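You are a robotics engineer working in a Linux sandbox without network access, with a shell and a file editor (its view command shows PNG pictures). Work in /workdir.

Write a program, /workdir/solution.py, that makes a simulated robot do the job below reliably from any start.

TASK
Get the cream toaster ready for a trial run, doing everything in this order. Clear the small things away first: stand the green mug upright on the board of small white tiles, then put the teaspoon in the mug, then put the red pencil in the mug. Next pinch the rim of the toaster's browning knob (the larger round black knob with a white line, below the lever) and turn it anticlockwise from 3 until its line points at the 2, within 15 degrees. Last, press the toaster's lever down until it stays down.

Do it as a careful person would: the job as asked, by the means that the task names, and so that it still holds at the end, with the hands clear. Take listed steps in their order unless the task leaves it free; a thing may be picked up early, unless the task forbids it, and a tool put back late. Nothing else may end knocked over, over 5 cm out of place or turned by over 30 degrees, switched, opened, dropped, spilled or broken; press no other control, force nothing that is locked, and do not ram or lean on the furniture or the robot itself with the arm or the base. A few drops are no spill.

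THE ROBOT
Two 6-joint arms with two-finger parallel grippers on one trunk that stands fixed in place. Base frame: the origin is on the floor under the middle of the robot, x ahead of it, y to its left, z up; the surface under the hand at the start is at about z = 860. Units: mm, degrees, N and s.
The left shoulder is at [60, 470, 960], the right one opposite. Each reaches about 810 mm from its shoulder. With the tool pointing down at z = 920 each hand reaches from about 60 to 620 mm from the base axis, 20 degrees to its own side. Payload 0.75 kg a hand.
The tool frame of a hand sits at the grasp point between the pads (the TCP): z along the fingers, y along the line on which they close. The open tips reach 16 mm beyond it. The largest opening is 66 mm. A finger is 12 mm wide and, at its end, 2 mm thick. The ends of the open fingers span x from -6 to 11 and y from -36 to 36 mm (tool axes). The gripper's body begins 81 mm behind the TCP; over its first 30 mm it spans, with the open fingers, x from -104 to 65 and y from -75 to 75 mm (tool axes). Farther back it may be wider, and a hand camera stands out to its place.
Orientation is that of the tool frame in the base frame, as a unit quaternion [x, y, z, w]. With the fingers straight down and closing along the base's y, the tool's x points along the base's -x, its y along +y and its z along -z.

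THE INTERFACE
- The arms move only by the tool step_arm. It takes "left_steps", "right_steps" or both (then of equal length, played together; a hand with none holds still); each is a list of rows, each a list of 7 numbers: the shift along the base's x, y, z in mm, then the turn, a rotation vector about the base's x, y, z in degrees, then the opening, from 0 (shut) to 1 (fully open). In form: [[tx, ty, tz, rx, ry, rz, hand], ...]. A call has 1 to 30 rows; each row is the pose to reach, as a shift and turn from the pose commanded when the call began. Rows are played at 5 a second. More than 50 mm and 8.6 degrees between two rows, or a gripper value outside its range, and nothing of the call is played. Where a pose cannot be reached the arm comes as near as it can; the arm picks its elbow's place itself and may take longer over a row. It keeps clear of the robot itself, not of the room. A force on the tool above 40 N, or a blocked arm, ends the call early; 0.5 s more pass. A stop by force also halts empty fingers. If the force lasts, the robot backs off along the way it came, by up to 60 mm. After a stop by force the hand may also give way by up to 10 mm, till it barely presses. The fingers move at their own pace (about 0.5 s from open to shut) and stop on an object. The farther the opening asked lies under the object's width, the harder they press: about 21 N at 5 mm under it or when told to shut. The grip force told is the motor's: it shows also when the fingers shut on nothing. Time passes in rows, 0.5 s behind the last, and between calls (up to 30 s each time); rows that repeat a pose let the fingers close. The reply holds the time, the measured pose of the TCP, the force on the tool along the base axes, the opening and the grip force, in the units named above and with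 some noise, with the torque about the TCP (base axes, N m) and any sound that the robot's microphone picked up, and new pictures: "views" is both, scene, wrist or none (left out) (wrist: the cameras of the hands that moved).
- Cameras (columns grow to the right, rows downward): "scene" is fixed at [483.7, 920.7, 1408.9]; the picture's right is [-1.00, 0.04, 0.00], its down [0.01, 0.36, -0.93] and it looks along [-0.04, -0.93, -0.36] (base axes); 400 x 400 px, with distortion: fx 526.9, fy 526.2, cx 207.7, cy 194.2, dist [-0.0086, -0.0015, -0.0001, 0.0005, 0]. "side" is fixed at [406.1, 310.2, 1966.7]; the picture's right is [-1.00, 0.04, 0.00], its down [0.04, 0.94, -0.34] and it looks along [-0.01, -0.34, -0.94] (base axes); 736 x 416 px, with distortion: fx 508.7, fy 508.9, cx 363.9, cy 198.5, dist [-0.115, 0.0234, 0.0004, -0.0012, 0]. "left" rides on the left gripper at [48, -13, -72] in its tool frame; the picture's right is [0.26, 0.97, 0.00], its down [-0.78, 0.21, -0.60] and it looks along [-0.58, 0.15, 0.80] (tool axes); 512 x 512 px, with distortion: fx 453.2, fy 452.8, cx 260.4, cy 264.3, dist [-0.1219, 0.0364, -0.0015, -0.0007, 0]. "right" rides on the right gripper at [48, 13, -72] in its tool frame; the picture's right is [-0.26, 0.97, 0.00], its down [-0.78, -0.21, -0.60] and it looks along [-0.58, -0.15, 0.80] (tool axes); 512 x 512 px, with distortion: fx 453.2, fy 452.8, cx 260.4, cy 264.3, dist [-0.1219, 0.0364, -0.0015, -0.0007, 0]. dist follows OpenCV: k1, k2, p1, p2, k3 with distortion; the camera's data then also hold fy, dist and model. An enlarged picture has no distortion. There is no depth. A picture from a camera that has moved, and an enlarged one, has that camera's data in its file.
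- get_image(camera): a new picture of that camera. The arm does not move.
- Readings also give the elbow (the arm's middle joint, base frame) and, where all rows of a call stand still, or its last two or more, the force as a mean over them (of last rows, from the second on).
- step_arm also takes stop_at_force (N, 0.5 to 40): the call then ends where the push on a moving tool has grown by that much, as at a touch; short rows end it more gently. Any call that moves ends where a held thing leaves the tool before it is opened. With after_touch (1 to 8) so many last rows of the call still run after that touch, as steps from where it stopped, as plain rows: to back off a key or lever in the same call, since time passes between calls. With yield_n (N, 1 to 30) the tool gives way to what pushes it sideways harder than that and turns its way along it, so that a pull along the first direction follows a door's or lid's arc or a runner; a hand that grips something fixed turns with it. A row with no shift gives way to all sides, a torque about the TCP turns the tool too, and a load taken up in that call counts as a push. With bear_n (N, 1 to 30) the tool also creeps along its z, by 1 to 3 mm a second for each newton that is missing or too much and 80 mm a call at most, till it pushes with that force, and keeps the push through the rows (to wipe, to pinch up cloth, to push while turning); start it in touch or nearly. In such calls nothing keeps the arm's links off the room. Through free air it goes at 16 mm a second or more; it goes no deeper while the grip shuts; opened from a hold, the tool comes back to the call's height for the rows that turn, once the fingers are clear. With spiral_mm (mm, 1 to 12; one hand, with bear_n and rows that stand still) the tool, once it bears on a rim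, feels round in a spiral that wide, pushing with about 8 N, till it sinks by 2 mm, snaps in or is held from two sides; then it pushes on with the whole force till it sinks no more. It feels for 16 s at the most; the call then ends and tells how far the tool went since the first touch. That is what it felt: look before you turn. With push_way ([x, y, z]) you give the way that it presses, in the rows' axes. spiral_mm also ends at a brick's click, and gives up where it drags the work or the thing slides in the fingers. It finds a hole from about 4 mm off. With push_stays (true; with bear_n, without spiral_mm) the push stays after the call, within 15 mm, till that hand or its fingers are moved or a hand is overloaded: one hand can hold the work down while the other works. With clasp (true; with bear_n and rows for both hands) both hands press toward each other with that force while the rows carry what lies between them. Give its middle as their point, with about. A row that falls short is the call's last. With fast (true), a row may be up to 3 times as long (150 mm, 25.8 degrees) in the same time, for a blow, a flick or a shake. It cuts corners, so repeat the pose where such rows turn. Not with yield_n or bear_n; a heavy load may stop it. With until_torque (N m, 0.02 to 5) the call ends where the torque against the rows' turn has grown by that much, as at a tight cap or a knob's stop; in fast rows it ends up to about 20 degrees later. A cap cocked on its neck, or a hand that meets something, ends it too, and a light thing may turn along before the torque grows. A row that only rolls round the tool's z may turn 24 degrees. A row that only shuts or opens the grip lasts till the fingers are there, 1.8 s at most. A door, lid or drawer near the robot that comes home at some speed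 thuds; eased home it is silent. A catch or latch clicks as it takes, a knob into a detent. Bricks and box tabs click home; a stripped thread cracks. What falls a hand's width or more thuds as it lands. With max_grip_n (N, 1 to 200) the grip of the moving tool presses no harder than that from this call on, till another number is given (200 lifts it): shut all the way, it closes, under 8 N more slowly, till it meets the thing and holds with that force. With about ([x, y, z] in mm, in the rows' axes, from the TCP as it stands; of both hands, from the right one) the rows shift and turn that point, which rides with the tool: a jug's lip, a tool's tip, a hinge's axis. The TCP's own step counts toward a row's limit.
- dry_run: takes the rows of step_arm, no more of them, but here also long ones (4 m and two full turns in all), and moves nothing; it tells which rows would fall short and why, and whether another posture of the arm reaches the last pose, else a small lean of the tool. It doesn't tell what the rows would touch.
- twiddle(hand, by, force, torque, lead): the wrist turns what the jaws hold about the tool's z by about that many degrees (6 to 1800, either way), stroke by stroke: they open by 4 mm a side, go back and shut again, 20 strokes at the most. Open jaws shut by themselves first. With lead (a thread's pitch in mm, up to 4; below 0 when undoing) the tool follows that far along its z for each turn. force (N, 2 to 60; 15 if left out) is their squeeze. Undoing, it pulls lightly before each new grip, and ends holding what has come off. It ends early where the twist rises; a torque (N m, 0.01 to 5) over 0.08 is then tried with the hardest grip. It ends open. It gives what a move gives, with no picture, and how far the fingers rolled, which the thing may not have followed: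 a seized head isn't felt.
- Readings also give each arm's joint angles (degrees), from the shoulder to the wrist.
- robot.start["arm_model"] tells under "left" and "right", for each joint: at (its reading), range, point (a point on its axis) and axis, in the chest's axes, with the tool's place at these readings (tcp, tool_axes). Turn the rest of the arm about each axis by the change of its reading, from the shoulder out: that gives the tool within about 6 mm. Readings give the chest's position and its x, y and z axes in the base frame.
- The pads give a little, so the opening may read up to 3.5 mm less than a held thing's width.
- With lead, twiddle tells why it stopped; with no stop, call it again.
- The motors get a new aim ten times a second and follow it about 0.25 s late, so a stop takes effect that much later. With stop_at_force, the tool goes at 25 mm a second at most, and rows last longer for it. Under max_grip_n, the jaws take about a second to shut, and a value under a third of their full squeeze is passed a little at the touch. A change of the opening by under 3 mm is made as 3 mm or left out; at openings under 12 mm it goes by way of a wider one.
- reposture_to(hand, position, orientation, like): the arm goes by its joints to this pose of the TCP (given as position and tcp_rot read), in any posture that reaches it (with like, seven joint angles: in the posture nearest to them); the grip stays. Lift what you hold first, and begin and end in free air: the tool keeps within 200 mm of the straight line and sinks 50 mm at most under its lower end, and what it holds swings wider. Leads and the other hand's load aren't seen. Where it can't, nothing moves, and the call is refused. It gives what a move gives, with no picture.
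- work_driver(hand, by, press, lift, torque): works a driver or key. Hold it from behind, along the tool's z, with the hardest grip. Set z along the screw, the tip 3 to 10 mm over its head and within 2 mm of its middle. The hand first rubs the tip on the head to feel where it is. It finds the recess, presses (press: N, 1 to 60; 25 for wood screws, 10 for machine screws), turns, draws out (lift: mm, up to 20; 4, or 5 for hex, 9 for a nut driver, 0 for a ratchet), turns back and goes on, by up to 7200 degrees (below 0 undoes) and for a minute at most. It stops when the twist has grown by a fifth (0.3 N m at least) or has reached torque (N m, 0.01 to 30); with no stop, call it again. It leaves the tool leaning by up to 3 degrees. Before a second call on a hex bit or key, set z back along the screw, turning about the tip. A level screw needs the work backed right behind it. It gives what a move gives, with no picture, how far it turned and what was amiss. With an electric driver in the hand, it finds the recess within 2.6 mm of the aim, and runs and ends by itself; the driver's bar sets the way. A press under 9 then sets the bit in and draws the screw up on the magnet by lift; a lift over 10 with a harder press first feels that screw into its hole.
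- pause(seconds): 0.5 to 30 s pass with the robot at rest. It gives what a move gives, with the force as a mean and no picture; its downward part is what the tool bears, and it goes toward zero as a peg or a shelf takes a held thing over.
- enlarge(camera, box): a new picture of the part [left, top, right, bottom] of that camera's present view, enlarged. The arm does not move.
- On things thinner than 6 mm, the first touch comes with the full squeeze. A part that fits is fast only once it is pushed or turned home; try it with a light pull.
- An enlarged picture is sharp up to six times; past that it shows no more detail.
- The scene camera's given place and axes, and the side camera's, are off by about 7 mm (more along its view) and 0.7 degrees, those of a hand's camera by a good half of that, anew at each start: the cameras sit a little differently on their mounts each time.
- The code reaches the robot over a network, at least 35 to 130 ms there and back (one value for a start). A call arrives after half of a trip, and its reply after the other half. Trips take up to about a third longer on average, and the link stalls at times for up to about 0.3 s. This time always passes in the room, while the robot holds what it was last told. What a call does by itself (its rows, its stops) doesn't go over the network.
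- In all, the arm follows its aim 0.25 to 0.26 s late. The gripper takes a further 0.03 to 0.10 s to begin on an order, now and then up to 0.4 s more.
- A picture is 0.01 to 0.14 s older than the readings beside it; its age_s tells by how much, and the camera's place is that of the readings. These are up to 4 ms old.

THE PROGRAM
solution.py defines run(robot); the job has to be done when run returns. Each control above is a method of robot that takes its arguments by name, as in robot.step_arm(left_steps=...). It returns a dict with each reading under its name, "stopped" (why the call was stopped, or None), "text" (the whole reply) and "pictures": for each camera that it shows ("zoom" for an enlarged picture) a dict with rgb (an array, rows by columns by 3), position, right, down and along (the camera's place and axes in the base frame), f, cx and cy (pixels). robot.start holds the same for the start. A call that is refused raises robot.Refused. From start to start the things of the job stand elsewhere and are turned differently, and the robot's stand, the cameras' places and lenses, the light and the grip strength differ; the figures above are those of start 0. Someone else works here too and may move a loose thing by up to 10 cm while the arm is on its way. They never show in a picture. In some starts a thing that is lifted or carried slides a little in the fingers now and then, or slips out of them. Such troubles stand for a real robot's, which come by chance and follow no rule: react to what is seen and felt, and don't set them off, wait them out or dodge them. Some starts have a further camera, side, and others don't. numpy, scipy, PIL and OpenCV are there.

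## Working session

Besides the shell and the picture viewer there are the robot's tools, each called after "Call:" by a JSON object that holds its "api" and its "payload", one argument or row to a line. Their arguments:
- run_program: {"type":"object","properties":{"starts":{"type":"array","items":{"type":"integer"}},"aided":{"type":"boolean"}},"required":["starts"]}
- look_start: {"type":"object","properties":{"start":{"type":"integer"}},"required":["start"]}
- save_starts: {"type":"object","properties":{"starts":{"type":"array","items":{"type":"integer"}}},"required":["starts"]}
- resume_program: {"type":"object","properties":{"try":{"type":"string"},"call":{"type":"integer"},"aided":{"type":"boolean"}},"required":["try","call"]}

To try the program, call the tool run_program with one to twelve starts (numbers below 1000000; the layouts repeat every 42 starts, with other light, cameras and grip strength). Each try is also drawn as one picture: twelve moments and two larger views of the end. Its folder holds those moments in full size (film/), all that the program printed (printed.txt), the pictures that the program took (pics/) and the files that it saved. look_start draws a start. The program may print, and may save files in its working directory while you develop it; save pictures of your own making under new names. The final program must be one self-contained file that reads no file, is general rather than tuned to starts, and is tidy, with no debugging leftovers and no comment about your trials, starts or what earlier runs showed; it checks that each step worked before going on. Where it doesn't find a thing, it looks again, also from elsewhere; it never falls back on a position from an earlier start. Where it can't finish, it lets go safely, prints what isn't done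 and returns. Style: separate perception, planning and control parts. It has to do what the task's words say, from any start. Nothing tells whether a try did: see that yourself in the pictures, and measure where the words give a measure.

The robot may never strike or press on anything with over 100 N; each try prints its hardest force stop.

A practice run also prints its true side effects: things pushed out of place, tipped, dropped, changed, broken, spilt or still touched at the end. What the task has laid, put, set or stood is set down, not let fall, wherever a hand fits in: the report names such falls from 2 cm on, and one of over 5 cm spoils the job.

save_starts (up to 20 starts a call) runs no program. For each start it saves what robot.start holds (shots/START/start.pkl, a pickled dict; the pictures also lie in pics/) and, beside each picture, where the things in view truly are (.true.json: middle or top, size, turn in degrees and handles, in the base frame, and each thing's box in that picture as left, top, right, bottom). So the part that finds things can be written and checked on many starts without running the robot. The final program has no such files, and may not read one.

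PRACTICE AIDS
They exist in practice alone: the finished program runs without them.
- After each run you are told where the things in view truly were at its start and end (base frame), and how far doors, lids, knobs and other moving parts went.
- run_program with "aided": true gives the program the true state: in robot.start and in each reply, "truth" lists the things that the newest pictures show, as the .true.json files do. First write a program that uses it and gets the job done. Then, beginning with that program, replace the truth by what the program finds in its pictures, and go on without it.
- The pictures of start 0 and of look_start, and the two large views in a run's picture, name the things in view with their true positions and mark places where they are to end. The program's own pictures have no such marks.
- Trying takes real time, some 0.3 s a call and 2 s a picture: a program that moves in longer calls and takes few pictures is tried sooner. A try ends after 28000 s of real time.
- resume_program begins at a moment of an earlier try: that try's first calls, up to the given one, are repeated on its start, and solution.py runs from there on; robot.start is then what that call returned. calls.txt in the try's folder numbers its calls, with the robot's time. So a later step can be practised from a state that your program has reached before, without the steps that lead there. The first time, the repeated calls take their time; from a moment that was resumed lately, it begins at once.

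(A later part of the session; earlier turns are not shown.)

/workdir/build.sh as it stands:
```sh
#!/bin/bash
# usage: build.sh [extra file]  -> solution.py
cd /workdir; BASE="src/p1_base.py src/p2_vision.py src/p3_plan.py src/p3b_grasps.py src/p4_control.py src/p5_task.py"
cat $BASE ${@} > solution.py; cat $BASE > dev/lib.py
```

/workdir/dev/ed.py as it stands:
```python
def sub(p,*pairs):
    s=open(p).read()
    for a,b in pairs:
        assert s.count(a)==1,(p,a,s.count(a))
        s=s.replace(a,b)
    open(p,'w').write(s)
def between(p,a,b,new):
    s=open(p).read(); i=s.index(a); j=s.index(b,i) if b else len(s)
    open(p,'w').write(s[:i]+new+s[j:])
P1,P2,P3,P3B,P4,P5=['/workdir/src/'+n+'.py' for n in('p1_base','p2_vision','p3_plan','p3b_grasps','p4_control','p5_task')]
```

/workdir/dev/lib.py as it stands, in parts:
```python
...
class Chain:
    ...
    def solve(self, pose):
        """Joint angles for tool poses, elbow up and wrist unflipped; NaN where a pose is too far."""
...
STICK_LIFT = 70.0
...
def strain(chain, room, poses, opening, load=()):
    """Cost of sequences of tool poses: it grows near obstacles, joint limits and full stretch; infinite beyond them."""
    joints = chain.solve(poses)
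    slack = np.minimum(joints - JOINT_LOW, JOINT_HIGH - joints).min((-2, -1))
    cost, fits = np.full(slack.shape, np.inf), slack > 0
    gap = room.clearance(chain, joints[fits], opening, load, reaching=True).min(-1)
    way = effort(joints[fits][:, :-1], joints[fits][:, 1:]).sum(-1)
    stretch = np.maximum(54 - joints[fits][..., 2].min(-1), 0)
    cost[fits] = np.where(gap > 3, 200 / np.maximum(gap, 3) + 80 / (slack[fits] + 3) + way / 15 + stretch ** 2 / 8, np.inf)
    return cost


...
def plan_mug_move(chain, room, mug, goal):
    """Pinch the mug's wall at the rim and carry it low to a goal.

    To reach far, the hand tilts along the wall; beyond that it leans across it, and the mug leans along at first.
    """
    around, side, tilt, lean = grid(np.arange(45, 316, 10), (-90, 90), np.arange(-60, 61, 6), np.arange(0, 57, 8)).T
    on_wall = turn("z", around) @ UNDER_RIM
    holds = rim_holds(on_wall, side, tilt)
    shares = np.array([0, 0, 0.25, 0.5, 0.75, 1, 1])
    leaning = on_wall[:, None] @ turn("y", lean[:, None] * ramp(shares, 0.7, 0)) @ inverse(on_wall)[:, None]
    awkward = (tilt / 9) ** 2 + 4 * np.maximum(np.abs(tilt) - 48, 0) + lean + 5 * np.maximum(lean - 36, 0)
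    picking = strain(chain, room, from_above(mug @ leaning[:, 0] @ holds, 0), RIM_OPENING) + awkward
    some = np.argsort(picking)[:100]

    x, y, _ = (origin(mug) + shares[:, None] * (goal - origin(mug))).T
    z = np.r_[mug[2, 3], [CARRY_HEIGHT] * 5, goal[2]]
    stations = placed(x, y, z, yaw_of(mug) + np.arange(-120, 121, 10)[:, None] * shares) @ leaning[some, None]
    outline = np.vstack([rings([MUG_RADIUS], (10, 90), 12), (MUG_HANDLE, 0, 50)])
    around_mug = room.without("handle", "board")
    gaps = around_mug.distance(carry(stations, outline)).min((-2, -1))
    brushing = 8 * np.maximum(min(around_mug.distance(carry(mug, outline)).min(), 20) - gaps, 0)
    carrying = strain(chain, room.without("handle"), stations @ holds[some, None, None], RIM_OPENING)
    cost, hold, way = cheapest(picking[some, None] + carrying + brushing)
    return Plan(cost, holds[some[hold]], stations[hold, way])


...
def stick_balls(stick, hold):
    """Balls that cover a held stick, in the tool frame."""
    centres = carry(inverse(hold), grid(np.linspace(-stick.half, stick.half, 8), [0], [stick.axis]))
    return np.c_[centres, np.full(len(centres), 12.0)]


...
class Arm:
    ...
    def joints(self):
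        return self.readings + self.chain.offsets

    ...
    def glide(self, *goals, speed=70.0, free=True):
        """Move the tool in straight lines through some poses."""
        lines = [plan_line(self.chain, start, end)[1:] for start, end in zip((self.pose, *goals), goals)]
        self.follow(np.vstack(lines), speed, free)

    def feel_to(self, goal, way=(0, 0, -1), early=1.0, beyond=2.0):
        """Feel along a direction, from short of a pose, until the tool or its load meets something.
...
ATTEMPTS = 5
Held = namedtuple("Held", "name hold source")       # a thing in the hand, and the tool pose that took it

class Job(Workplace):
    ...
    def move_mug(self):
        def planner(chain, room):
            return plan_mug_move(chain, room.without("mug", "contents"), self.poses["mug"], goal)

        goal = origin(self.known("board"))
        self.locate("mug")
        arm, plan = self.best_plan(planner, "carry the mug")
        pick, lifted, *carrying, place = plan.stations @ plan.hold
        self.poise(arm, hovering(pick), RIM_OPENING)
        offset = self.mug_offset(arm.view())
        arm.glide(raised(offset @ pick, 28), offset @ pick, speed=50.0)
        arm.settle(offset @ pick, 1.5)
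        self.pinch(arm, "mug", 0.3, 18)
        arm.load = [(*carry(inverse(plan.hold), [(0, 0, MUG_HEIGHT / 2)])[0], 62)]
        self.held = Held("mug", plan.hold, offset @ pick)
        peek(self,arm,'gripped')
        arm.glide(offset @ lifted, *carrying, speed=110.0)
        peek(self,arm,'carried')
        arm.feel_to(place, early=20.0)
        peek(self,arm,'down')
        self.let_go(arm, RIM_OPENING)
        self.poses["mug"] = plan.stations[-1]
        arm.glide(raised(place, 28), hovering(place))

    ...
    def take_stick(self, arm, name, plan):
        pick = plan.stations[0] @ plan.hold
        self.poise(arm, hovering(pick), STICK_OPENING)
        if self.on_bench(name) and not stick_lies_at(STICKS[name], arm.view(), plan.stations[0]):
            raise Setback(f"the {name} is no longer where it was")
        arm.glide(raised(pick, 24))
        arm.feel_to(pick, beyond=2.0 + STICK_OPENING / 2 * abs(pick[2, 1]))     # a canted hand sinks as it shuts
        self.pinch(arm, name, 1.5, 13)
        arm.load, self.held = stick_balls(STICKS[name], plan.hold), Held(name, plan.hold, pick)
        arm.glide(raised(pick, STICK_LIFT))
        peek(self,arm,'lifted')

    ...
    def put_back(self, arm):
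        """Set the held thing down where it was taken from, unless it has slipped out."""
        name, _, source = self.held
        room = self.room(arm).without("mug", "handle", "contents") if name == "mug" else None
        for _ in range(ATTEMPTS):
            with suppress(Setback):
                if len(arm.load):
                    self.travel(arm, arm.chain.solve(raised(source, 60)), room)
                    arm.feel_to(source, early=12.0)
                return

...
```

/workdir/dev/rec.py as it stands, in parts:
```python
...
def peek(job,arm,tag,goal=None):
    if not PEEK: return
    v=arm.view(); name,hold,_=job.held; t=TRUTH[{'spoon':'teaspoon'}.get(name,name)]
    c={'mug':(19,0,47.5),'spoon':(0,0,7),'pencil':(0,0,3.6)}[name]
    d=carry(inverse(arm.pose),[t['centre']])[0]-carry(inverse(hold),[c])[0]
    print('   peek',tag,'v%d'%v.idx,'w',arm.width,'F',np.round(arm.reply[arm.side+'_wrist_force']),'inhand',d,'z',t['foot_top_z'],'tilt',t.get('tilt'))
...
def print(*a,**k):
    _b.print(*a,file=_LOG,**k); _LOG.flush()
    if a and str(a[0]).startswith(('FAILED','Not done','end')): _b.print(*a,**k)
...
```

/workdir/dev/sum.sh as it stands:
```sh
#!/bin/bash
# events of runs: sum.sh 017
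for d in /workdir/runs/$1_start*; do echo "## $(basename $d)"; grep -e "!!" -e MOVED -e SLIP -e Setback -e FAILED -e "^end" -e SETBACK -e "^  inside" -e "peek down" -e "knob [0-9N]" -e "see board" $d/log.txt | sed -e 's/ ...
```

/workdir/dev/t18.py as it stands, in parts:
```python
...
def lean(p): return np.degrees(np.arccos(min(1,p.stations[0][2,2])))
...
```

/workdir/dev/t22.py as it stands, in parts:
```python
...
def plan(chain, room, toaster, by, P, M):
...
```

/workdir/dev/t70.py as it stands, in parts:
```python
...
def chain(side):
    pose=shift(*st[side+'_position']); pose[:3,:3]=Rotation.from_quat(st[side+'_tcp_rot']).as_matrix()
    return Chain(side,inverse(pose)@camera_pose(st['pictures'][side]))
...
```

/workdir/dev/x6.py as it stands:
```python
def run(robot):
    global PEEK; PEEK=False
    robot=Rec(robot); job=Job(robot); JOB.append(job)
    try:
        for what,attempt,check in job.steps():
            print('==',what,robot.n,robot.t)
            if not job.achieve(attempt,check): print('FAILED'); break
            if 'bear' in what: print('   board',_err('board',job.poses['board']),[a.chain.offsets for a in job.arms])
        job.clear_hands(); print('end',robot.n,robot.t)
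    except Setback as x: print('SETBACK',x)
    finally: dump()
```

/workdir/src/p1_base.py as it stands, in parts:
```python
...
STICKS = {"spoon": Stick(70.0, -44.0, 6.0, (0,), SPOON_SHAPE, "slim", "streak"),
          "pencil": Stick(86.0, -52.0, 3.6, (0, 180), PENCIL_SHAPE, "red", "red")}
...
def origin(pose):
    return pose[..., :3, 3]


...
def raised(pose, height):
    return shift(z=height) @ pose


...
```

```bash
cd /workdir/dev && cat > e72.py <<'EOF'
from ed import *
sub(P3B,("""    x, y, _ = (origin(mug) + shares[:, None] * (goal - origin(mug))).T
""","""    drawn = np.outer(lean[some] > 0, [0, 0.12, 0, 0, 0, 0, 0])      # a far mug comes nearer as it rises
    x, y, _ = np.moveaxis(origin(mug) + (shares + drawn)[:, None, :, None] * (goal - origin(mug)), -1, 0)
"""),
("""    stretch = np.maximum(54 - joints[fits][..., 2].min(-1), 0)
    cost[fits] = np.where(gap > 3, 200 / np.maximum(gap, 3) + 80 / (slack[fits] + 3) + way / 15 + stretch ** 2 / 8, np.inf)
""","""    stretch = np.maximum(54 - joints[fits][..., 2].min(-1), 0)
    tight = 200 / np.maximum(gap, 3) + 80 / (slack[fits] + 3) + stretch ** 2 / 8 + np.maximum(stretch - 12, 0) ** 2
    cost[fits] = np.where(gap > 3, tight + way / 15, np.inf)
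"""))
sub(P5,("""Held = namedtuple("Held", "name hold source")       # a thing in the hand, and the tool pose that took it""",
"""Held = namedtuple("Held", "name hold pick lifted")      # a thing in the hand, and the tool poses by which it was taken"""),
("""        pick, lifted, *carrying, place = plan.stations @ plan.hold
""","""        pick, lifted, *carrying, place = plan.stations @ plan.hold
"""),
("""Held("mug", plan.hold, offset @ pick)""","""Held("mug", plan.hold, offset @ pick, offset @ lifted)"""),
("""        arm.load, self.held = stick_balls(STICKS[name], plan.hold), Held(name, plan.hold, pick)
        arm.glide(raised(pick, STICK_LIFT))
""","""        arm.load = stick_balls(STICKS[name], plan.hold)
        self.held = Held(name, plan.hold, pick, raised(pick, STICK_LIFT))
        arm.glide(self.held.lifted)
"""),
("""        name, _, source = self.held
""","""        name, _, pick, lifted = self.held
"""),
("""arm.chain.solve(raised(source, 60)), room)
                    arm.feel_to(source, early=12.0)""","""arm.chain.solve(lifted), room)
                    arm.feel_to(pick, early=12.0)"""))
EOF
python e72.py; grep -n "job.held\|=job.held" rec.py; sed -i 's/name,hold,_=job.held/name,hold,*_=job.held/' rec.py; cd ..; ./build.sh dev/rec.py dev/x6.py; cd dev; python t70.py
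```

```text
56:    v=arm.view(); name,hold,_=job.held; t=TRUTH[{'spoon':'teaspoon'}.get(name,name)]
(660, -50, 0) -1 cost 305 tilt 42 lean 56 elbows [40.6 53.1 46.3 50.1] hover [52.8 37.3] | 1 cost 108 tilt 42 lean 32 elbows [50.3 53.6 57.1 67.6] hover [55.9 46.4]
(680, 0, 0) -1 cost 199 tilt 48 lean 48 elbows [45.1 57.4 54.2 60. ] hover [55.3 42. ] | 1 cost 407 tilt 54 lean 56 elbows [38.1 45.9 43.4 54.4] hover [51.8 35.1]
(700, -40, -16) 1 cost 272 tilt 48 lean 56 elbows [45.  53.  47.4 57. ] hover [56.1 42.3]
(716, -41, -16) 1 cost 449 tilt 60 lean 56 elbows [38.4 50.2 50.5 62.6] hover [53.1 35.8]
(716, -41, 160) 
(730, -40, 90) 
(745, -20, 0) 
(720, 60, 0) -1 cost 202 tilt 42 lean 48 elbows [44.1 58.3 59.3 66.9] hover [54.1 40.6]
(740, 80, 0) -1 cost 231 tilt 24 lean 56 elbows [44.6 59.8 53.4 59.6] hover [54.2 41.1]
(760, 120, 0) -1 cost 227 tilt 24 lean 56 elbows [45.3 61.7 54.9 61.1] hover [54.6 41.8]
(780, 200, 0) -1 cost 157 tilt 48 lean 40 elbows [44.  62.4 64.6 76.2] hover [53.1 40.3]
(800, 250, 0) -1 cost 174 tilt 48 lean 40 elbows [42.9 62.7 67.8 79.2] hover [52.6 39.1]
```

```bash
cd /workdir && sed -i 's/\[0, 0.12, 0, 0, 0, 0, 0\])      #/[0, 0.1, 0, 0, 0, 0, 0])       #/' src/p3b_grasps.py && ./build.sh dev/rec.py dev/x6.py && sed -n '/putting the teasp/,/width/p' runs/040_start118/log.txt | cut -c1-150; sed -n '/putting the teasp/,/width/p' runs/040_start122/log.txt | cut -c1-150
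```

```text
== putting the teaspoon in the mug 60 140.5
   see hint spoon v0s 0.30 d1213 el22 [  3.1 -11.5   0.    0.5]
   see hint spoon v16s 0.30 d1271 el21 [114.  -84.9   0.   30.2]
   see hint spoon v17l 0.86 d366 el81 [ 2.  -3.4  0.   0.2]
   see spoon v18l 0.90 d252 el80 [ 2.4 -1.8  0.   0.4]
  plan put the spoon in the mug left 51 tilt 0 lean 0 [ 63.  45.  55.  -0.  80. 116.]
   MOVED spoon [330.0, 12.0, 867.0] [368.0, -49.0, 867.0] calls 69 70 tilt 18 hands [307.6, -14.2, 901.6] [255.4, -589.6, 1187.3]
    feel 3.0 2.8 1.3
    feel 7.0 -0.0 1.2
    eased 1.2 [1.9, -6.5, 11.2]
  width 0.0
== putting the teaspoon in the mug 59 140.1
   see hint spoon v0s 0.38 d968 el29 [-205.5  323.4    0.   -20.4]
   see spoon v15r 0.13 d247 el73 [-221.1  215.4    0.    53.2]
   see hint spoon v16s 0.40 d968 el29 [-205.7  322.4    0.   -20.3]
   see spoon v17r 0.35 d279 el60 [-211.5  424.9    0.   -12.8]
   see spoon v18l 0.41 d268 el65 [-298.   473.6    0.   164.8]
   see spoon v19l 0.35 d258 el68 [-230.4  410.4    0.   166.4]
   see hint spoon v20l 0.89 d405 el62 [2.3 0.9 0.  0.1]
   see spoon v21l 0.91 d256 el67 [ 1.5  0.6  0.  -0.1]
  plan shift the spoon right 91 tilt 14 lean 0 [ 36.  33.  77.   7.  57. -71.]
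  plan shift the spoon right 91 tilt 14 lean 0 [ 36.  33.  77.   7.  57. -71.]
   MOVED spoon [487.0, -143.0, 867.0] [436.0, -130.0, 867.0] calls 85 86 tilt 18 hands [248.6, 600.5, 1186.3] [481.7, -140.1, 903.7]
    feel 3.0 -0.0 -1.0
    feel 7.0 -0.0 -1.1
    eased -1.3 [-9.4, -9.2, 9.1]
  width 0.0
```

Call:
{"api": "run_program", "payload": {
  "starts": [123,130,131,132,133,134,135,136,137,138,139,140],
  "aided": true
}}

```text
start 123: the program ran to its end; ended at 342 s after 169 calls; force stops 0; side effects: none; picture: runs/041_start123/film.png
truly, at the start (base frame, mm): mug middle [622.0, -64.0, 907.0], turned -16.0 degrees; tile sample board middle [380.0, 16.0, 871.0], turned -71.0 degrees; teaspoon middle [355.0, -240.0, 867.0], turned 121.0 degrees; pencil middle [404.0, -395.0, 864.0], turned 40.0 degrees; toaster browning dial middle [551.0, -253.0, 898.0], turned to 100.0 degrees (shut 0.0, open 250.0); toaster lever middle [661.0, -223.0, 986.0], slid to -0.0 (shut 0.0, open 76.0); marked panel middle [420.0, 367.0, 875.0], turned -90.0 degrees; MDF panel middle [420.0, 657.0, 875.0], turned -90.0 degrees; toaster cancel button middle [555.0, -193.0, 898.0], slid to -0.0 (shut 0.0, open 2.0); sanding block middle [620.0, 490.0, 875.0], turned -90.0 degrees
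truly, at the end (base frame, mm): mug middle [407.0, 14.0, 930.0], turned -15.0 degrees; tile sample board middle [380.0, 16.0, 871.0], turned -71.0 degrees; teaspoon middle [397.0, -4.0, 955.0], turned 139.0 degrees; pencil middle [383.0, 36.0, 960.0], turned -64.0 degrees; toaster browning dial middle [554.0, -254.0, 898.0], turned to 50.0 degrees (shut 0.0, open 250.0); toaster lever middle [663.0, -224.0, 911.0], slid to 75.4 (shut 0.0, open 76.0); MDF panel middle [420.0, 657.0, 875.0], turned -90.0 degrees; marked panel middle [420.0, 367.0, 875.0], turned -90.0 degrees
truly, parts that move: toaster browning dial turns from 0 (shut) to 250 (open) degrees: 100 at the start, 50 to 100 on the way, 50 at the end; toaster lever slides from 0 (shut) to 76 (open) mm: -0 at the start, -0 to 76 on the way, 75.4 at the end; toaster cancel button slides from 0 (shut) to 2 (open) mm: -0 at the start, -0 to -0 on the way, -0 at the end; vacuum lifter plunger slides from 0 (shut) to 20 (open) mm: -0 at the start, -0 to -0 on the way, -0 at the end; vacuum release button slides from 0 (shut) to 4 (open) mm: -0 at the start, -0 to -0 on the way, -0 at the end
end 169 342.3

start 130: the program ran to its end; ended at 1308 s after 676 calls; force stops 0; side effects: mug tipped; picture: runs/041_start130/film.png
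truly, at the start (base frame, mm): mug middle [604.0, 103.0, 907.0], turned -111.0 degrees; tile sample board middle [420.0, 236.0, 871.0], turned -90.0 degrees; teaspoon middle [366.0, -41.0, 867.0], turned 27.0 degrees; pencil middle [361.0, -242.0, 864.0], turned -164.0 degrees; toaster browning dial middle [551.0, -94.0, 898.0], turned to 100.0 degrees (shut 0.0, open 250.0); toaster lever middle [661.0, -64.0, 986.0], slid to -0.0 (shut 0.0, open 76.0); toaster cancel button middle [555.0, -34.0, 898.0], slid to -0.0 (shut 0.0, open 2.0)
truly, at the end (base frame, mm): mug middle [544.0, 263.0, 916.0], turned -174.0 degrees; tile sample board middle [420.0, 236.0, 871.0], turned -90.0 degrees; teaspoon middle [557.0, 314.0, 869.0], turned -98.0 degrees; pencil middle [558.0, 446.0, 864.0], turned 44.0 degrees; toaster browning dial middle [551.0, -94.0, 898.0], turned to 100.0 degrees (shut 0.0, open 250.0); toaster lever middle [661.0, -64.0, 986.0], slid to -0.0 (shut 0.0, open 76.0); marked panel middle [420.0, 526.0, 875.0], turned -90.0 degrees
truly, parts that move: toaster browning dial turns from 0 (shut) to 250 (open) degrees: 100 at the start, 100 to 100 on the way, 100 at the end; toaster lever slides from 0 (shut) to 76 (open) mm: -0 at the start, -0 to -0 on the way, -0 at the end; toaster cancel button slides from 0 (shut) to 2 (open) mm: -0 at the start, -0 to -0 on the way, -0 at the end; vacuum lifter plunger slides from 0 (shut) to 20 (open) mm: -0 at the start, -0 to -0 on the way, -0 at the end; vacuum release button slides from 0 (shut) to 4 (open) mm: -0 at the start, -0 to -0 on the way, -0 at the end
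FAILED
end 676 1307.7

start 131: the program ran to its end; ended at 478 s after 227 calls; force stops 0; side effects: none; picture: runs/041_start131/film.png
truly, at the start (base frame, mm): mug middle [752.0, 201.0, 907.0], turned -81.0 degrees; tile sample board middle [433.0, 341.0, 871.0], turned -96.0 degrees; teaspoon middle [436.0, 68.0, 867.0], turned 20.0 degrees; pencil middle [448.0, -98.0, 864.0], turned 15.0 degrees; toaster browning dial middle [602.0, 4.0, 898.0], turned to 100.0 degrees (shut 0.0, open 250.0); toaster lever middle [711.0, 34.0, 986.0], slid to -0.0 (shut 0.0, open 76.0); marked panel middle [470.0, 624.0, 875.0], turned -90.0 degrees
truly, at the end (base frame, mm): mug middle [453.0, 339.0, 930.0], turned -36.0 degrees; tile sample board middle [433.0, 341.0, 871.0], turned -96.0 degrees; teaspoon middle [431.0, 328.0, 955.0], turned 66.0 degrees; pencil middle [450.0, 333.0, 961.0], turned -67.0 degrees; toaster browning dial middle [601.0, 5.0, 898.0], turned to 50.0 degrees (shut 0.0, open 250.0); toaster lever middle [711.0, 34.0, 911.0], slid to 75.4 (shut 0.0, open 76.0); marked panel middle [470.0, 624.0, 875.0], turned -90.0 degrees
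truly, parts that move: toaster browning dial turns from 0 (shut) to 250 (open) degrees: 100 at the start, 48.1 to 100 on the way, 50 at the end; toaster lever slides from 0 (shut) to 76 (open) mm: -0 at the start, -0 to 76 on the way, 75.4 at the end; toaster cancel button slides from 0 (shut) to 2 (open) mm: -0 at the start, -0 to -0 on the way, -0 at the end; vacuum lifter plunger slides from 0 (shut) to 20 (open) mm: -0 at the start, -0 to -0 on the way, -0 at the end; vacuum release button slides from 0 (shut) to 4 (open) mm: -0 at the start, -0 to -0 on the way, -0 at the end
end 227 478.0

start 132: the program ran to its end; ended at 356 s after 161 calls; force stops 0; side effects: none; picture: runs/041_start132/film.png
truly, at the start (base frame, mm): mug middle [602.0, 81.0, 907.0], turned 29.0 degrees; tile sample board middle [359.0, 217.0, 871.0], turned -88.0 degrees; teaspoon middle [438.0, 23.0, 867.0], turned 25.0 degrees; pencil middle [422.0, -166.0, 864.0], turned 47.0 degrees; toaster browning dial middle [551.0, -120.0, 898.0], turned to 100.0 degrees (shut 0.0, open 250.0); toaster lever middle [661.0, -90.0, 986.0], slid to -0.0 (shut 0.0, open 76.0); toaster cancel button middle [555.0, -60.0, 898.0], slid to -0.0 (shut 0.0, open 2.0)
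truly, at the end (base frame, mm): mug middle [376.0, 205.0, 930.0], turned -32.0 degrees; tile sample board middle [359.0, 217.0, 871.0], turned -88.0 degrees; teaspoon middle [345.0, 200.0, 952.0], turned 47.0 degrees; pencil middle [354.0, 195.0, 961.0], turned 48.0 degrees; toaster browning dial middle [552.0, -120.0, 898.0], turned to 49.9 degrees (shut 0.0, open 250.0); toaster lever middle [661.0, -90.0, 911.0], slid to 75.4 (shut 0.0, open 76.0); marked panel middle [420.0, 500.0, 875.0], turned -90.0 degrees; MDF panel middle [420.0, 790.0, 875.0], turned -90.0 degrees
truly, parts that move: toaster browning dial turns from 0 (shut) to 250 (open) degrees: 100 at the start, 49.9 to 100 on the way, 49.9 at the end; toaster lever slides from 0 (shut) to 76 (open) mm: -0 at the start, -0 to 76 on the way, 75.4 at the end; toaster cancel button slides from 0 (shut) to 2 (open) mm: -0 at the start, -0 to -0 on the way, -0 at the end; vacuum lifter plunger slides from 0 (shut) to 20 (open) mm: -0 at the start, -0 to -0 on the way, -0 at the end; vacuum release button slides from 0 (shut) to 4 (open) mm: -0 at the start, -0 to -0 on the way, -0 at the end
end 161 355.5

start 133: the program ran to its end; ended at 485 s after 223 calls; force stops 0; side effects: none; picture: runs/041_start133/film.png
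truly, at the start (base frame, mm): mug middle [672.0, 126.0, 907.0], turned -83.0 degrees; tile sample board middle [430.0, 264.0, 871.0], turned 8.0 degrees; teaspoon middle [517.0, 38.0, 867.0], turned 66.0 degrees; pencil middle [469.0, -91.0, 864.0], turned 7.0 degrees; toaster browning dial middle [601.0, -79.0, 898.0], turned to 100.0 degrees (shut 0.0, open 250.0); toaster lever middle [711.0, -49.0, 986.0], slid to -0.0 (shut 0.0, open 76.0); toaster cancel button middle [605.0, -19.0, 898.0], slid to -0.0 (shut 0.0, open 2.0)
truly, at the end (base frame, mm): mug middle [450.0, 257.0, 930.0], turned -29.0 degrees; tile sample board middle [430.0, 264.0, 871.0], turned 8.0 degrees; teaspoon middle [432.0, 242.0, 956.0], turned 80.0 degrees; pencil middle [454.0, 266.0, 961.0], turned -3.0 degrees; toaster browning dial middle [601.0, -80.0, 898.0], turned to 50.3 degrees (shut 0.0, open 250.0); toaster lever middle [711.0, -50.0, 911.0], slid to 75.4 (shut 0.0, open 76.0); marked panel middle [470.0, 541.0, 875.0], turned -90.0 degrees; MDF panel middle [470.0, 831.0, 875.0], turned -90.0 degrees
truly, parts that move: toaster browning dial turns from 0 (shut) to 250 (open) degrees: 100 at the start, 50.3 to 100.8 on the way, 50.3 at the end; toaster lever slides from 0 (shut) to 76 (open) mm: -0 at the start, -0 to 76 on the way, 75.4 at the end; toaster cancel button slides from 0 (shut) to 2 (open) mm: -0 at the start, -0 to -0 on the way, -0 at the end; vacuum lifter plunger slides from 0 (shut) to 20 (open) mm: -0 at the start, -0 to -0 on the way, -0 at the end; vacuum release button slides from 0 (shut) to 4 (open) mm: -0 at the start, -0 to -0 on the way, -0 at the end
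end 223 484.8

start 134: the program ran to its end; ended at 493 s after 227 calls; force stops 0; side effects: none; picture: runs/041_start134/film.png
truly, at the start (base frame, mm): mug middle [520.0, 120.0, 907.0], turned 99.0 degrees; tile sample board middle [350.0, 250.0, 871.0], turned -90.0 degrees; teaspoon middle [406.0, -88.0, 867.0], turned -96.0 degrees; pencil middle [318.0, -232.0, 864.0], turned 57.0 degrees; toaster browning dial middle [481.0, -80.0, 898.0], turned to 100.0 degrees (shut 0.0, open 250.0); toaster lever middle [591.0, -50.0, 986.0], slid to -0.0 (shut 0.0, open 76.0); toaster cancel button middle [485.0, -20.0, 898.0], slid to -0.0 (shut 0.0, open 2.0); grout sponge middle [550.0, 250.0, 876.0]; toaster middle [622.0, -50.0, 955.0], turned -90.0 degrees
truly, at the end (base frame, mm): mug middle [361.0, 264.0, 930.0], turned 51.0 degrees; tile sample board middle [350.0, 250.0, 871.0], turned -90.0 degrees; teaspoon middle [373.0, 254.0, 955.0], turned -176.0 degrees; pencil middle [354.0, 231.0, 961.0], turned -68.0 degrees; toaster browning dial middle [481.0, -80.0, 898.0], turned to 49.9 degrees (shut 0.0, open 250.0); toaster lever middle [591.0, -50.0, 911.0], slid to 75.4 (shut 0.0, open 76.0); marked panel middle [350.0, 540.0, 875.0], turned -90.0 degrees; MDF panel middle [350.0, 830.0, 875.0], turned -90.0 degrees
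truly, parts that move: toaster browning dial turns from 0 (shut) to 250 (open) degrees: 100 at the start, 49.8 to 100 on the way, 49.9 at the end; toaster lever slides from 0 (shut) to 76 (open) mm: -0 at the start, -0 to 76 on the way, 75.4 at the end; toaster cancel button slides from 0 (shut) to 2 (open) mm: -0 at the start, -0 to -0 on the way, -0 at the end; vacuum lifter plunger slides from 0 (shut) to 20 (open) mm: -0 at the start, -0 to -0 on the way, -0 at the end; vacuum release button slides from 0 (shut) to 4 (open) mm: -0 at the start, -0 to -0 on the way, -0 at the end
end 227 493.2

start 135: the program ran to its end; ended at 491 s after 240 calls; force stops 0; side effects: none; picture: runs/041_start135/film.png
truly, at the start (base frame, mm): mug middle [714.0, 221.0, 907.0], turned -74.0 degrees; tile sample board middle [398.0, 342.0, 871.0], turned 64.0 degrees; teaspoon middle [450.0, 111.0, 867.0], turned -172.0 degrees; pencil middle [412.0, -91.0, 864.0], turned 136.0 degrees; toaster browning dial middle [591.0, 20.0, 898.0], turned to 100.0 degrees (shut 0.0, open 250.0); toaster lever middle [700.0, 50.0, 986.0], slid to -0.0 (shut 0.0, open 76.0); toaster cancel button middle [594.0, 80.0, 898.0], slid to -0.0 (shut 0.0, open 2.0)
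truly, at the end (base frame, mm): mug middle [418.0, 334.0, 930.0], turned -25.0 degrees; tile sample board middle [398.0, 342.0, 871.0], turned 64.0 degrees; teaspoon middle [416.0, 322.0, 954.0], turned 129.0 degrees; pencil middle [421.0, 346.0, 961.0], turned 5.0 degrees; toaster browning dial middle [591.0, 18.0, 898.0], turned to 50.0 degrees (shut 0.0, open 250.0); toaster lever middle [700.0, 49.0, 911.0], slid to 75.4 (shut 0.0, open 76.0); marked panel middle [459.0, 640.0, 875.0], turned -90.0 degrees
truly, parts that move: toaster browning dial turns from 0 (shut) to 250 (open) degrees: 100 at the start, 48.3 to 100 on the way, 50 at the end; toaster lever slides from 0 (shut) to 76 (open) mm: -0 at the start, -0 to 75.6 on the way, 75.4 at the end; toaster cancel button slides from 0 (shut) to 2 (open) mm: -0 at the start, -0 to -0 on the way, -0 at the end; vacuum lifter plunger slides from 0 (shut) to 20 (open) mm: -0 at the start, -0 to -0 on the way, -0 at the end; vacuum release button slides from 0 (shut) to 4 (open) mm: -0 at the start, -0 to -0 on the way, -0 at the end
end 240 490.7

start 136: the program ran to its end; ended at 398 s after 191 calls; force stops 0; side effects: none; picture: runs/041_start136/film.png
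truly, at the start (base frame, mm): mug middle [627.0, 145.0, 907.0], turned -4.0 degrees; tile sample board middle [420.0, 302.0, 871.0], turned -90.0 degrees; teaspoon middle [328.0, 54.0, 867.0], turned -36.0 degrees; pencil middle [417.0, -76.0, 864.0], turned 29.0 degrees; toaster browning dial middle [552.0, -28.0, 898.0], turned to 100.0 degrees (shut 0.0, open 250.0); toaster lever middle [661.0, 2.0, 986.0], slid to -0.0 (shut 0.0, open 76.0); toaster cancel button middle [555.0, 32.0, 898.0], slid to -0.0 (shut 0.0, open 2.0)
truly, at the end (base frame, mm): mug middle [434.0, 283.0, 930.0], turned -50.0 degrees; tile sample board middle [420.0, 302.0, 871.0], turned -90.0 degrees; teaspoon middle [445.0, 310.0, 956.0], turned -147.0 degrees; pencil middle [428.0, 278.0, 961.0], turned -66.0 degrees; toaster browning dial middle [551.0, -29.0, 898.0], turned to 49.6 degrees (shut 0.0, open 250.0); toaster lever middle [661.0, 2.0, 911.0], slid to 75.4 (shut 0.0, open 76.0); marked panel middle [420.0, 592.0, 875.0], turned -90.0 degrees
truly, parts that move: toaster browning dial turns from 0 (shut) to 250 (open) degrees: 100 at the start, 49.4 to 102.4 on the way, 49.6 at the end; toaster lever slides from 0 (shut) to 76 (open) mm: -0 at the start, -0 to 76 on the way, 75.4 at the end; toaster cancel button slides from 0 (shut) to 2 (open) mm: -0 at the start, -0 to -0 on the way, -0 at the end; vacuum lifter plunger slides from 0 (shut) to 20 (open) mm: -0 at the start, -0 to -0 on the way, -0 at the end; vacuum release button slides from 0 (shut) to 4 (open) mm: -0 at the start, -0 to -0 on the way, -0 at the end
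end 191 398.3

start 137: the program ran to its end; ended at 481 s after 242 calls; force stops 0; side effects: none; picture: runs/041_start137/film.png
truly, at the start (base frame, mm): mug middle [668.0, 177.0, 907.0], turned -25.0 degrees; tile sample board middle [421.0, 301.0, 871.0], turned -91.0 degrees; teaspoon middle [408.0, 39.0, 867.0], turned 65.0 degrees; pencil middle [414.0, -155.0, 864.0], turned -66.0 degrees; toaster browning dial middle [525.0, -30.0, 898.0], turned to 100.0 degrees (shut 0.0, open 250.0); toaster lever middle [634.0, 0.0, 986.0], slid to -0.0 (shut 0.0, open 76.0); grout sponge middle [593.0, 300.0, 876.0]
truly, at the end (base frame, mm): mug middle [438.0, 307.0, 930.0], turned 25.0 degrees; tile sample board middle [421.0, 301.0, 871.0], turned -91.0 degrees; teaspoon middle [425.0, 279.0, 953.0], turned 98.0 degrees; pencil middle [430.0, 283.0, 960.0], turned 106.0 degrees; toaster browning dial middle [524.0, -31.0, 898.0], turned to 50.4 degrees (shut 0.0, open 250.0); toaster lever middle [634.0, 0.0, 911.0], slid to 75.4 (shut 0.0, open 76.0); marked panel middle [393.0, 590.0, 875.0], turned -90.0 degrees; MDF panel middle [393.0, 880.0, 875.0], turned -90.0 degrees
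truly, parts that move: toaster browning dial turns from 0 (shut) to 250 (open) degrees: 100 at the start, 50.4 to 100.9 on the way, 50.4 at the end; toaster lever slides from 0 (shut) to 76 (open) mm: -0 at the start, -0 to 75.9 on the way, 75.4 at the end; toaster cancel button slides from 0 (shut) to 2 (open) mm: -0 at the start, -0 to -0 on the way, -0 at the end; vacuum lifter plunger slides from 0 (shut) to 20 (open) mm: -0 at the start, -0 to -0 on the way, -0 at the end; vacuum release button slides from 0 (shut) to 4 (open) mm: -0 at the start, -0 to -0 on the way, -0 at the end
end 242 481.0

start 138: the program ran to its end; ended at 497 s after 241 calls; force stops 0; side effects: none; picture: runs/041_start138/film.png
truly, at the start (base frame, mm): mug middle [634.0, 171.0, 907.0], turned 87.0 degrees; tile sample board middle [420.0, 306.0, 871.0], turned -90.0 degrees; teaspoon middle [384.0, 81.0, 867.0], turned 94.0 degrees; pencil middle [475.0, -4.0, 864.0], turned -99.0 degrees; toaster browning dial middle [552.0, -24.0, 898.0], turned to 100.0 degrees (shut 0.0, open 250.0); toaster lever middle [661.0, 6.0, 986.0], slid to -0.0 (shut 0.0, open 76.0)
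truly, at the end (base frame, mm): mug middle [435.0, 309.0, 930.0], turned 32.0 degrees; tile sample board middle [420.0, 306.0, 871.0], turned -90.0 degrees; teaspoon middle [427.0, 278.0, 954.0], turned 108.0 degrees; pencil middle [417.0, 281.0, 960.0], turned 90.0 degrees; toaster browning dial middle [552.0, -23.0, 898.0], turned to 49.6 degrees (shut 0.0, open 250.0); toaster lever middle [661.0, 7.0, 911.0], slid to 75.4 (shut 0.0, open 76.0); marked panel middle [420.0, 596.0, 875.0], turned -90.0 degrees; MDF panel middle [420.0, 886.0, 875.0], turned -90.0 degrees
truly, parts that move: toaster browning dial turns from 0 (shut) to 250 (open) degrees: 100 at the start, 49.4 to 100 on the way, 49.6 at the end; toaster lever slides from 0 (shut) to 76 (open) mm: -0 at the start, -0 to 75.9 on the way, 75.4 at the end; toaster cancel button slides from 0 (shut) to 2 (open) mm: -0 at the start, -0 to -0 on the way, -0 at the end; vacuum lifter plunger slides from 0 (shut) to 20 (open) mm: -0 at the start, -0 to -0 on the way, -0 at the end; vacuum release button slides from 0 (shut) to 4 (open) mm: -0 at the start, -0 to -0 on the way, -0 at the end
end 241 497.0

start 139: the program ran to its end; ended at 434 s after 202 calls; force stops 0; side effects: none; picture: runs/041_start139/film.png
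truly, at the start (base frame, mm): mug middle [559.0, 97.0, 907.0], turned -163.0 degrees; tile sample board middle [378.0, 241.0, 871.0], turned -87.0 degrees; teaspoon middle [339.0, -12.0, 867.0], turned -145.0 degrees; pencil middle [416.0, -235.0, 864.0], turned 145.0 degrees; toaster browning dial middle [551.0, -92.0, 898.0], turned to 100.0 degrees (shut 0.0, open 250.0); toaster lever middle [661.0, -62.0, 986.0], slid to -0.0 (shut 0.0, open 76.0); toaster cancel button middle [555.0, -32.0, 898.0], slid to -0.0 (shut 0.0, open 2.0)
truly, at the end (base frame, mm): mug middle [357.0, 241.0, 930.0], turned 135.0 degrees; tile sample board middle [378.0, 241.0, 871.0], turned -87.0 degrees; teaspoon middle [394.0, 235.0, 955.0], turned -171.0 degrees; pencil middle [376.0, 211.0, 960.0], turned 113.0 degrees; toaster browning dial middle [551.0, -92.0, 898.0], turned to 49.6 degrees (shut 0.0, open 250.0); toaster lever middle [661.0, -62.0, 911.0], slid to 75.4 (shut 0.0, open 76.0); marked panel middle [420.0, 528.0, 875.0], turned -90.0 degrees; MDF panel middle [420.0, 818.0, 875.0], turned -90.0 degrees
truly, parts that move: toaster browning dial turns from 0 (shut) to 250 (open) degrees: 100 at the start, 49.3 to 100 on the way, 49.6 at the end; toaster lever slides from 0 (shut) to 76 (open) mm: -0 at the start, -0 to 75.6 on the way, 75.4 at the end; toaster cancel button slides from 0 (shut) to 2 (open) mm: -0 at the start, -0 to -0 on the way, -0 at the end; vacuum lifter plunger slides from 0 (shut) to 20 (open) mm: -0 at the start, -0 to -0 on the way, -0 at the end; vacuum release button slides from 0 (shut) to 4 (open) mm: -0 at the start, -0 to -0 on the way, -0 at the end
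end 202 434.2

start 140: the program ran to its end; ended at 492 s after 233 calls; force stops 0; side effects: none; picture: runs/041_start140/film.png
truly, at the start (base frame, mm): mug middle [665.0, 204.0, 907.0], turned -101.0 degrees; tile sample board middle [372.0, 335.0, 871.0], turned 94.0 degrees; teaspoon middle [335.0, 94.0, 867.0], turned -176.0 degrees; pencil middle [544.0, -130.0, 864.0], turned 4.0 degrees; toaster browning dial middle [552.0, 5.0, 898.0], turned to 100.0 degrees (shut 0.0, open 250.0); toaster lever middle [661.0, 35.0, 986.0], slid to -0.0 (shut 0.0, open 76.0)
truly, at the end (base frame, mm): mug middle [388.0, 323.0, 930.0], turned -41.0 degrees; tile sample board middle [372.0, 335.0, 871.0], turned 94.0 degrees; teaspoon middle [380.0, 317.0, 952.0], turned 112.0 degrees; pencil middle [390.0, 324.0, 961.0], turned -41.0 degrees; toaster browning dial middle [551.0, 7.0, 898.0], turned to 50.3 degrees (shut 0.0, open 250.0); toaster lever middle [661.0, 36.0, 911.0], slid to 75.4 (shut 0.0, open 76.0); marked panel middle [420.0, 625.0, 875.0], turned -90.0 degrees
truly, parts that move: toaster browning dial turns from 0 (shut) to 250 (open) degrees: 100 at the start, 50.3 to 100 on the way, 50.3 at the end; toaster lever slides from 0 (shut) to 76 (open) mm: -0 at the start, -0 to 76 on the way, 75.4 at the end; toaster cancel button slides from 0 (shut) to 2 (open) mm: -0 at the start, -0 to -0 on the way, -0 at the end; vacuum lifter plunger slides from 0 (shut) to 20 (open) mm: -0 at the start, -0 to -0 on the way, -0 at the end; vacuum release button slides from 0 (shut) to 4 (open) mm: -0 at the start, -0 to -0 on the way, -0 at the end
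end 233 492.4
```

```bash
cd /workdir && dev/sum.sh 041 | grep -i -e "##" -e setback -e FORCE | cut -c1-330; grep -h lowered runs/041_*/log.txt | tr '\n' ';'; echo; sed -n '/standing the mug/,$p' runs/041_start130/log.txt | grep -v -e "  feel" -e eased | cut -c1-190 | head -44
```

```text
## 041_start123
 MOVED mug [622, -64, 907] [618, -70, 910] calls 42 43 tilt 2;Setback: the spoon is no longer where it was.; inside spoon 0.75 True; inside pencil 1 True; knob 100; knob 52;end 169 342.3;
## 041_start130
 inside spoon 0.89 True; MOVED mug [401, 239, 931] [439, 259, 949] calls 166 167 tilt 42; MOVED mug [439, 259, 949] [494, 287, 935] calls 167 168 tilt 90; MOVED spoon [494, 261, 940] [535, 283, 888] calls 167 168 tilt 9; MOVED mug [494, 287, 935] [544, 263, 916] calls 280 281 tilt 89; MOVED spoon [535, 283, 888] [559, 308, 869] 
## 041_start131
 MOVED mug [752, 201, 907] [763, 192, 924] calls 41 42 tilt 27; MOVED spoon [469, 108, 867] [493, 137, 867] calls 62 63 tilt 5;Setback: the spoon is no longer where it was.; inside spoon 0.95 True; inside pencil 1 True; knob 108; knob 72; knob 70; knob 50;end 227 478;
## 041_start132
## 041_start133
## 041_start134
 MOVED mug [520, 120, 907] [469, 101, 908] calls 36 37 tilt 0; MOVED mug [469, 101, 908] [463, 99, 907] calls 37 38 tilt 0;Setback: the mug is no longer where it was.; inside spoon 1 True; inside pencil 1 True; knob 100; knob 46;end 227 493.2;
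## 041_start135
 MOVED mug [714, 221, 907] [708, 217, 910] calls 43 44 tilt 3; !! call 45 row 7 (left hand): SLIP; SLIP mug [701.5, 271.4, 1011.8] [('mug', [717, 233, 907], 0), ('teaspoon', [450, 111, 867], 0), ('pencil', [412, -91, 864], 0)];Setback: the left arm reports: stopped in row 7 (left hand): SLIP; inside spoon 1 True; inside pencil 1
## 041_start136
## 041_start137
 !! call 104 row 6 (left hand): SLIP; SLIP spoon [420.4, 78.9, 941.2] [('mug', [438, 307, 930], 0), ('teaspoon', [456, 99, 867], 3), ('pencil', [414, -155, 864], 0)];Setback: the left arm reports: stopped in row 6 (left hand): SLIP; inside spoon 0.85 True; inside pencil 1 True; knob 100; knob 48;end 242 481;
## 041_start138
Setback: the spoon is no longer where it was.; !! call 86 row 7 (left hand): SLIP; SLIP spoon [411.8, 8.3, 946.1] [('mug', [435, 309, 930], 0), ('teaspoon', [409, -16, 867], 0), ('pencil', [475, -4, 864], 0)];Setback: the left arm reports: stopped in row 7 (left hand): SLIP; inside spoon 1 True; inside pencil 1 True; knob 100; k
## 041_start139
 inside spoon 0.9 True; !! call 116 row 7 (left hand): SLIP; SLIP pencil [359.8, -53.6, 945.4] [('mug', [357, 241, 930], 0), ('teaspoon', [394, 235, 955], 71), ('pencil', [381, -94, 864], 36)];Setback: the left arm reports: stopped in row 7 (left hand): SLIP; inside pencil 1 True; knob 96; knob 50;end 202 434.2;
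## 041_start140
 inside spoon 0.99 True; !! call 129 row 7 (left hand): SLIP; SLIP pencil [437.7, 105.4, 952.4] [('mug', [388, 323, 930], 0), ('teaspoon', [375, 316, 952], 64), ('pencil', [436, 54, 864], 36)];Setback: the left arm reports: stopped in row 7 (left hand): SLIP; inside pencil 1 True; knob 102; knob 74; knob 72; knob 50;end 233 492.
  lowered spoon 1.0;  lowered pencil 2.2;  lowered spoon -0.1;  lowered pencil 2.0;  lowered spoon -0.5;  lowered pencil 4.8;  lowered spoon -1.9;  lowered pencil 0.6;  lowered spoon -1.1;  lowered pencil 4.9;  lowered spoon 0.4;  lowered pencil 3.9;  lowered spoon -0.2;  lowered pencil 3.9;  lowered spoon -0.4;  lowered pencil 2.8;  lowered spoon 0.7;  lowered pencil -0.7;  lowered spoon -0.4;  lowered pencil -1.2;  lowered spoon -1.3;  lowered pencil -1.0;  lowered spoon 2.3;  lowered pencil 20.7;
== standing the mug on the tile board 32 97.1
   see hint mug v0s 0.70 d826 el28 [ -5.8   4.2   0.  -15.9]
   see mug v13l 0.86 d311 el70 [-5.9 -0.6  0.   0.6]
  plan carry the mug left 34 tilt 36 lean 0 [31. 37. 61. -4. 46.  7.]
   see rim mug v14l 0.79 d212 el58 [-2.7 -0.1  0.   0.6]
  width 4.9
   see mug v15l 0.75 d313 el58 [-5.2  1.2  0.   0.4]
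== putting the teaspoon in the mug 62 155.0
   see hint spoon v0s 0.29 d1006 el23 [-4.7  6.3  0.   2.1]
   see hint spoon v16s 0.33 d894 el26 [-48.6 152.2   0.   44.6]
   see spoon v17l 0.46 d366 el67 [ 7.7  4.7  0.  -0.5]
   see spoon v18l 0.95 d248 el73 [-3.5  0.2  0.   0.3]
  plan shift the spoon right 43 tilt 10 lean 0 [  60.   25.   91.   -6.   56. -144.]
  plan shift the spoon right 43 tilt 10 lean 0 [  60.   25.   91.   -6.   56. -144.]
  width 8.2
   see spoon v21r 0.95 d242 el81 [-0.5  1.6  0.  -0. ]
  plan put the spoon in the mug left 26 tilt 20 lean 0 [ 61.  40.  66. -12.  57.  37.]
  width 7.8
   see confirm mug v23s 0.71 d749 el29 [-1.8 -1.   0.  -2. ]
  lowered spoon -0.1
   see mug v24l 0.78 d286 el68 [-5.8  0.5  0.   1.4]
  inside spoon 0.89 True
== putting the pencil in the mug 119 278.7
   see hint pencil v0s -0.00 d1182 el19 [-56.7  27.8   0.   56.8]
   see hint pencil v25s 0.03 d1182 el19 [-10.   13.7   0.    2.4]
   see hint pencil v26l 0.88 d446 el52 [-10.   -0.1   0.    0.5]
   see pencil v27r 0.96 d264 el81 [-4.6 -0.9  0.  -0.1]
  plan shift the pencil right 50 tilt 0 lean 0 [ 38.  12. 112.  -0.  56.  22.]
  plan shift the pencil right 50 tilt 0 lean 0 [ 38.  12. 112.  -0.  56.  22.]
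  width 6.1
   see pencil v30r 0.97 d270 el80 [ 0.5 -5.   0.  -0.1]
  plan put the pencil in the mug left 32 tilt 20 lean 0 [ 56.  42.  63.  13.  58. -38.]
  width 6.1
   see confirm mug v32s 0.71 d749 el29 [-2.  -1.3  0.  -2. ]
   MOVED mug [401.0, 239.0, 931.0] [439.0, 259.0, 949.0] calls 166 167 tilt 42 hands [407.7, 231.3, 1033.0] [248.5, -596.3, 1184.0]
   MOVED spoon [442.0, 237.0, 955.0] [494.0, 261.0, 940.0] calls 166 167 tilt 44 hands [407.7, 231.3, 1033.0] [248.5, -596.3, 1184.0]
  lowered pencil 2.0
   MOVED mug [439.0, 259.0, 949.0] [494.0, 287.0, 935.0] calls 167 168 tilt 90 hands [407.7, 231.4, 1033.0] [248.5, -596.3, 1184.0]
   MOVED spoon [494.0, 261.0, 940.0] [535.0, 283.0, 888.0] calls 167 168 tilt 9 hands [407.7, 231.4, 1033.0] [248.5, -596.3, 1184.0]
   see mug v33l 0.29 d434 el45 [ 63.9  57.8  -5.  138. ]
   see hint mug v0s 0.70 d826 el28 [ 105.1 -144.    -5.   125.1]
   see mug v34l 0.24 d350 el51 [ 158.5 -222.8   -5.   112.7]
   see hint mug v35s 0.35 d777 el30 [107.2 -87.3  -5.  -19.8]
   see hint mug v36l 0.25 d453 el51 [ -38.5 -512.9   -5.  -162.2]
```

View /workdir/runs/041_start130/film.png

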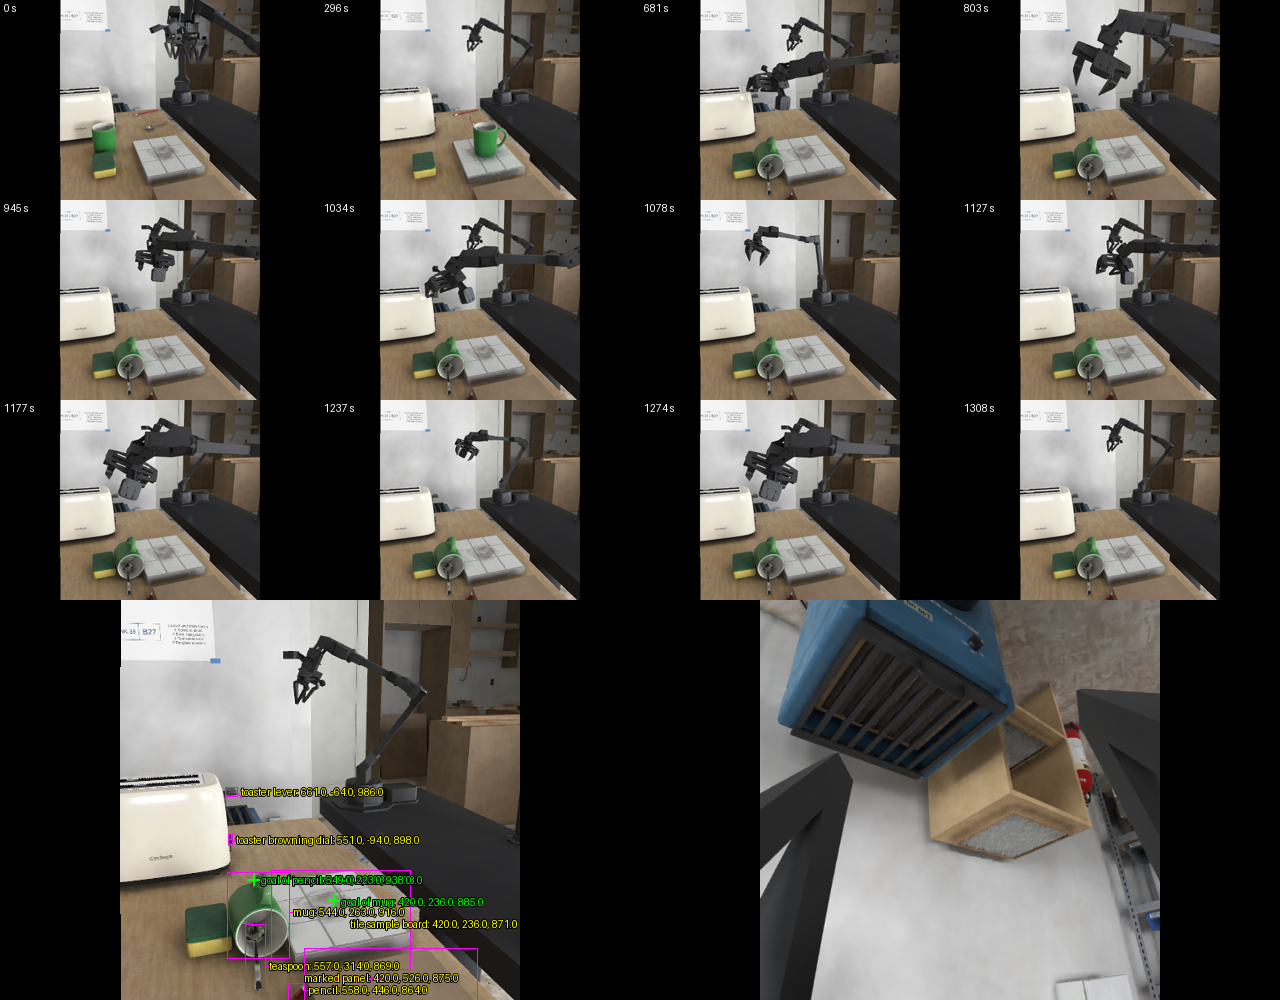

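```bash
cd /workdir && sed -n '160,170p' runs/041_start130/calls.txt | cut -c1-400; ls runs/041_start130; cat > solution.py <<'EOF'
def run(robot):
    import cv2, numpy as np
    s=robot.start
    def show(r):
        print(r.get('left_position'),r.get('left_tcp_rot'),r.get('left_wrist_force'),[(t['name'],t['centre'],t.get('tilt'),t.get('yaw')) for t in r['truth'] if t['name'] in('pencil','teaspoon','mug')])
    ims=[]
    for k in range(6):
        r=robot.step_arm(left_steps=[[0,0,-(0 if k==0 else 16)*f,0,0,0,0] for f in(.5,1,1)],views='none')
        z=robot.enlarge(camera='scene',box=[150,170,330,350]); b=robot.get_image(camera='left'); show(b)
        ims.append(np.vstack([cv2.resize(p['rgb'][...,::-1],(300,300),interpolation=cv2.INTER_AREA) for p in(z['pictures']['zoom'],b['pictures']['left'])]))
    cv2.imwrite('a.png',np.hstack(ims))
EOF
```

```text
160 368.5 s step_arm
161 369.5 s step_arm
162 370.9 s step_arm
163 373.1 s step_arm
164 378.1 s step_arm
165 378.2 s get_image
166 380.3 s step_arm
167 383.3 s step_arm
168 385.1 s step_arm
169 387.1 s step_arm
170 389.7 s step_arm
calls.txt
film
film.png
log.txt
pics
printed.txt
solution.py
views.pkl
```

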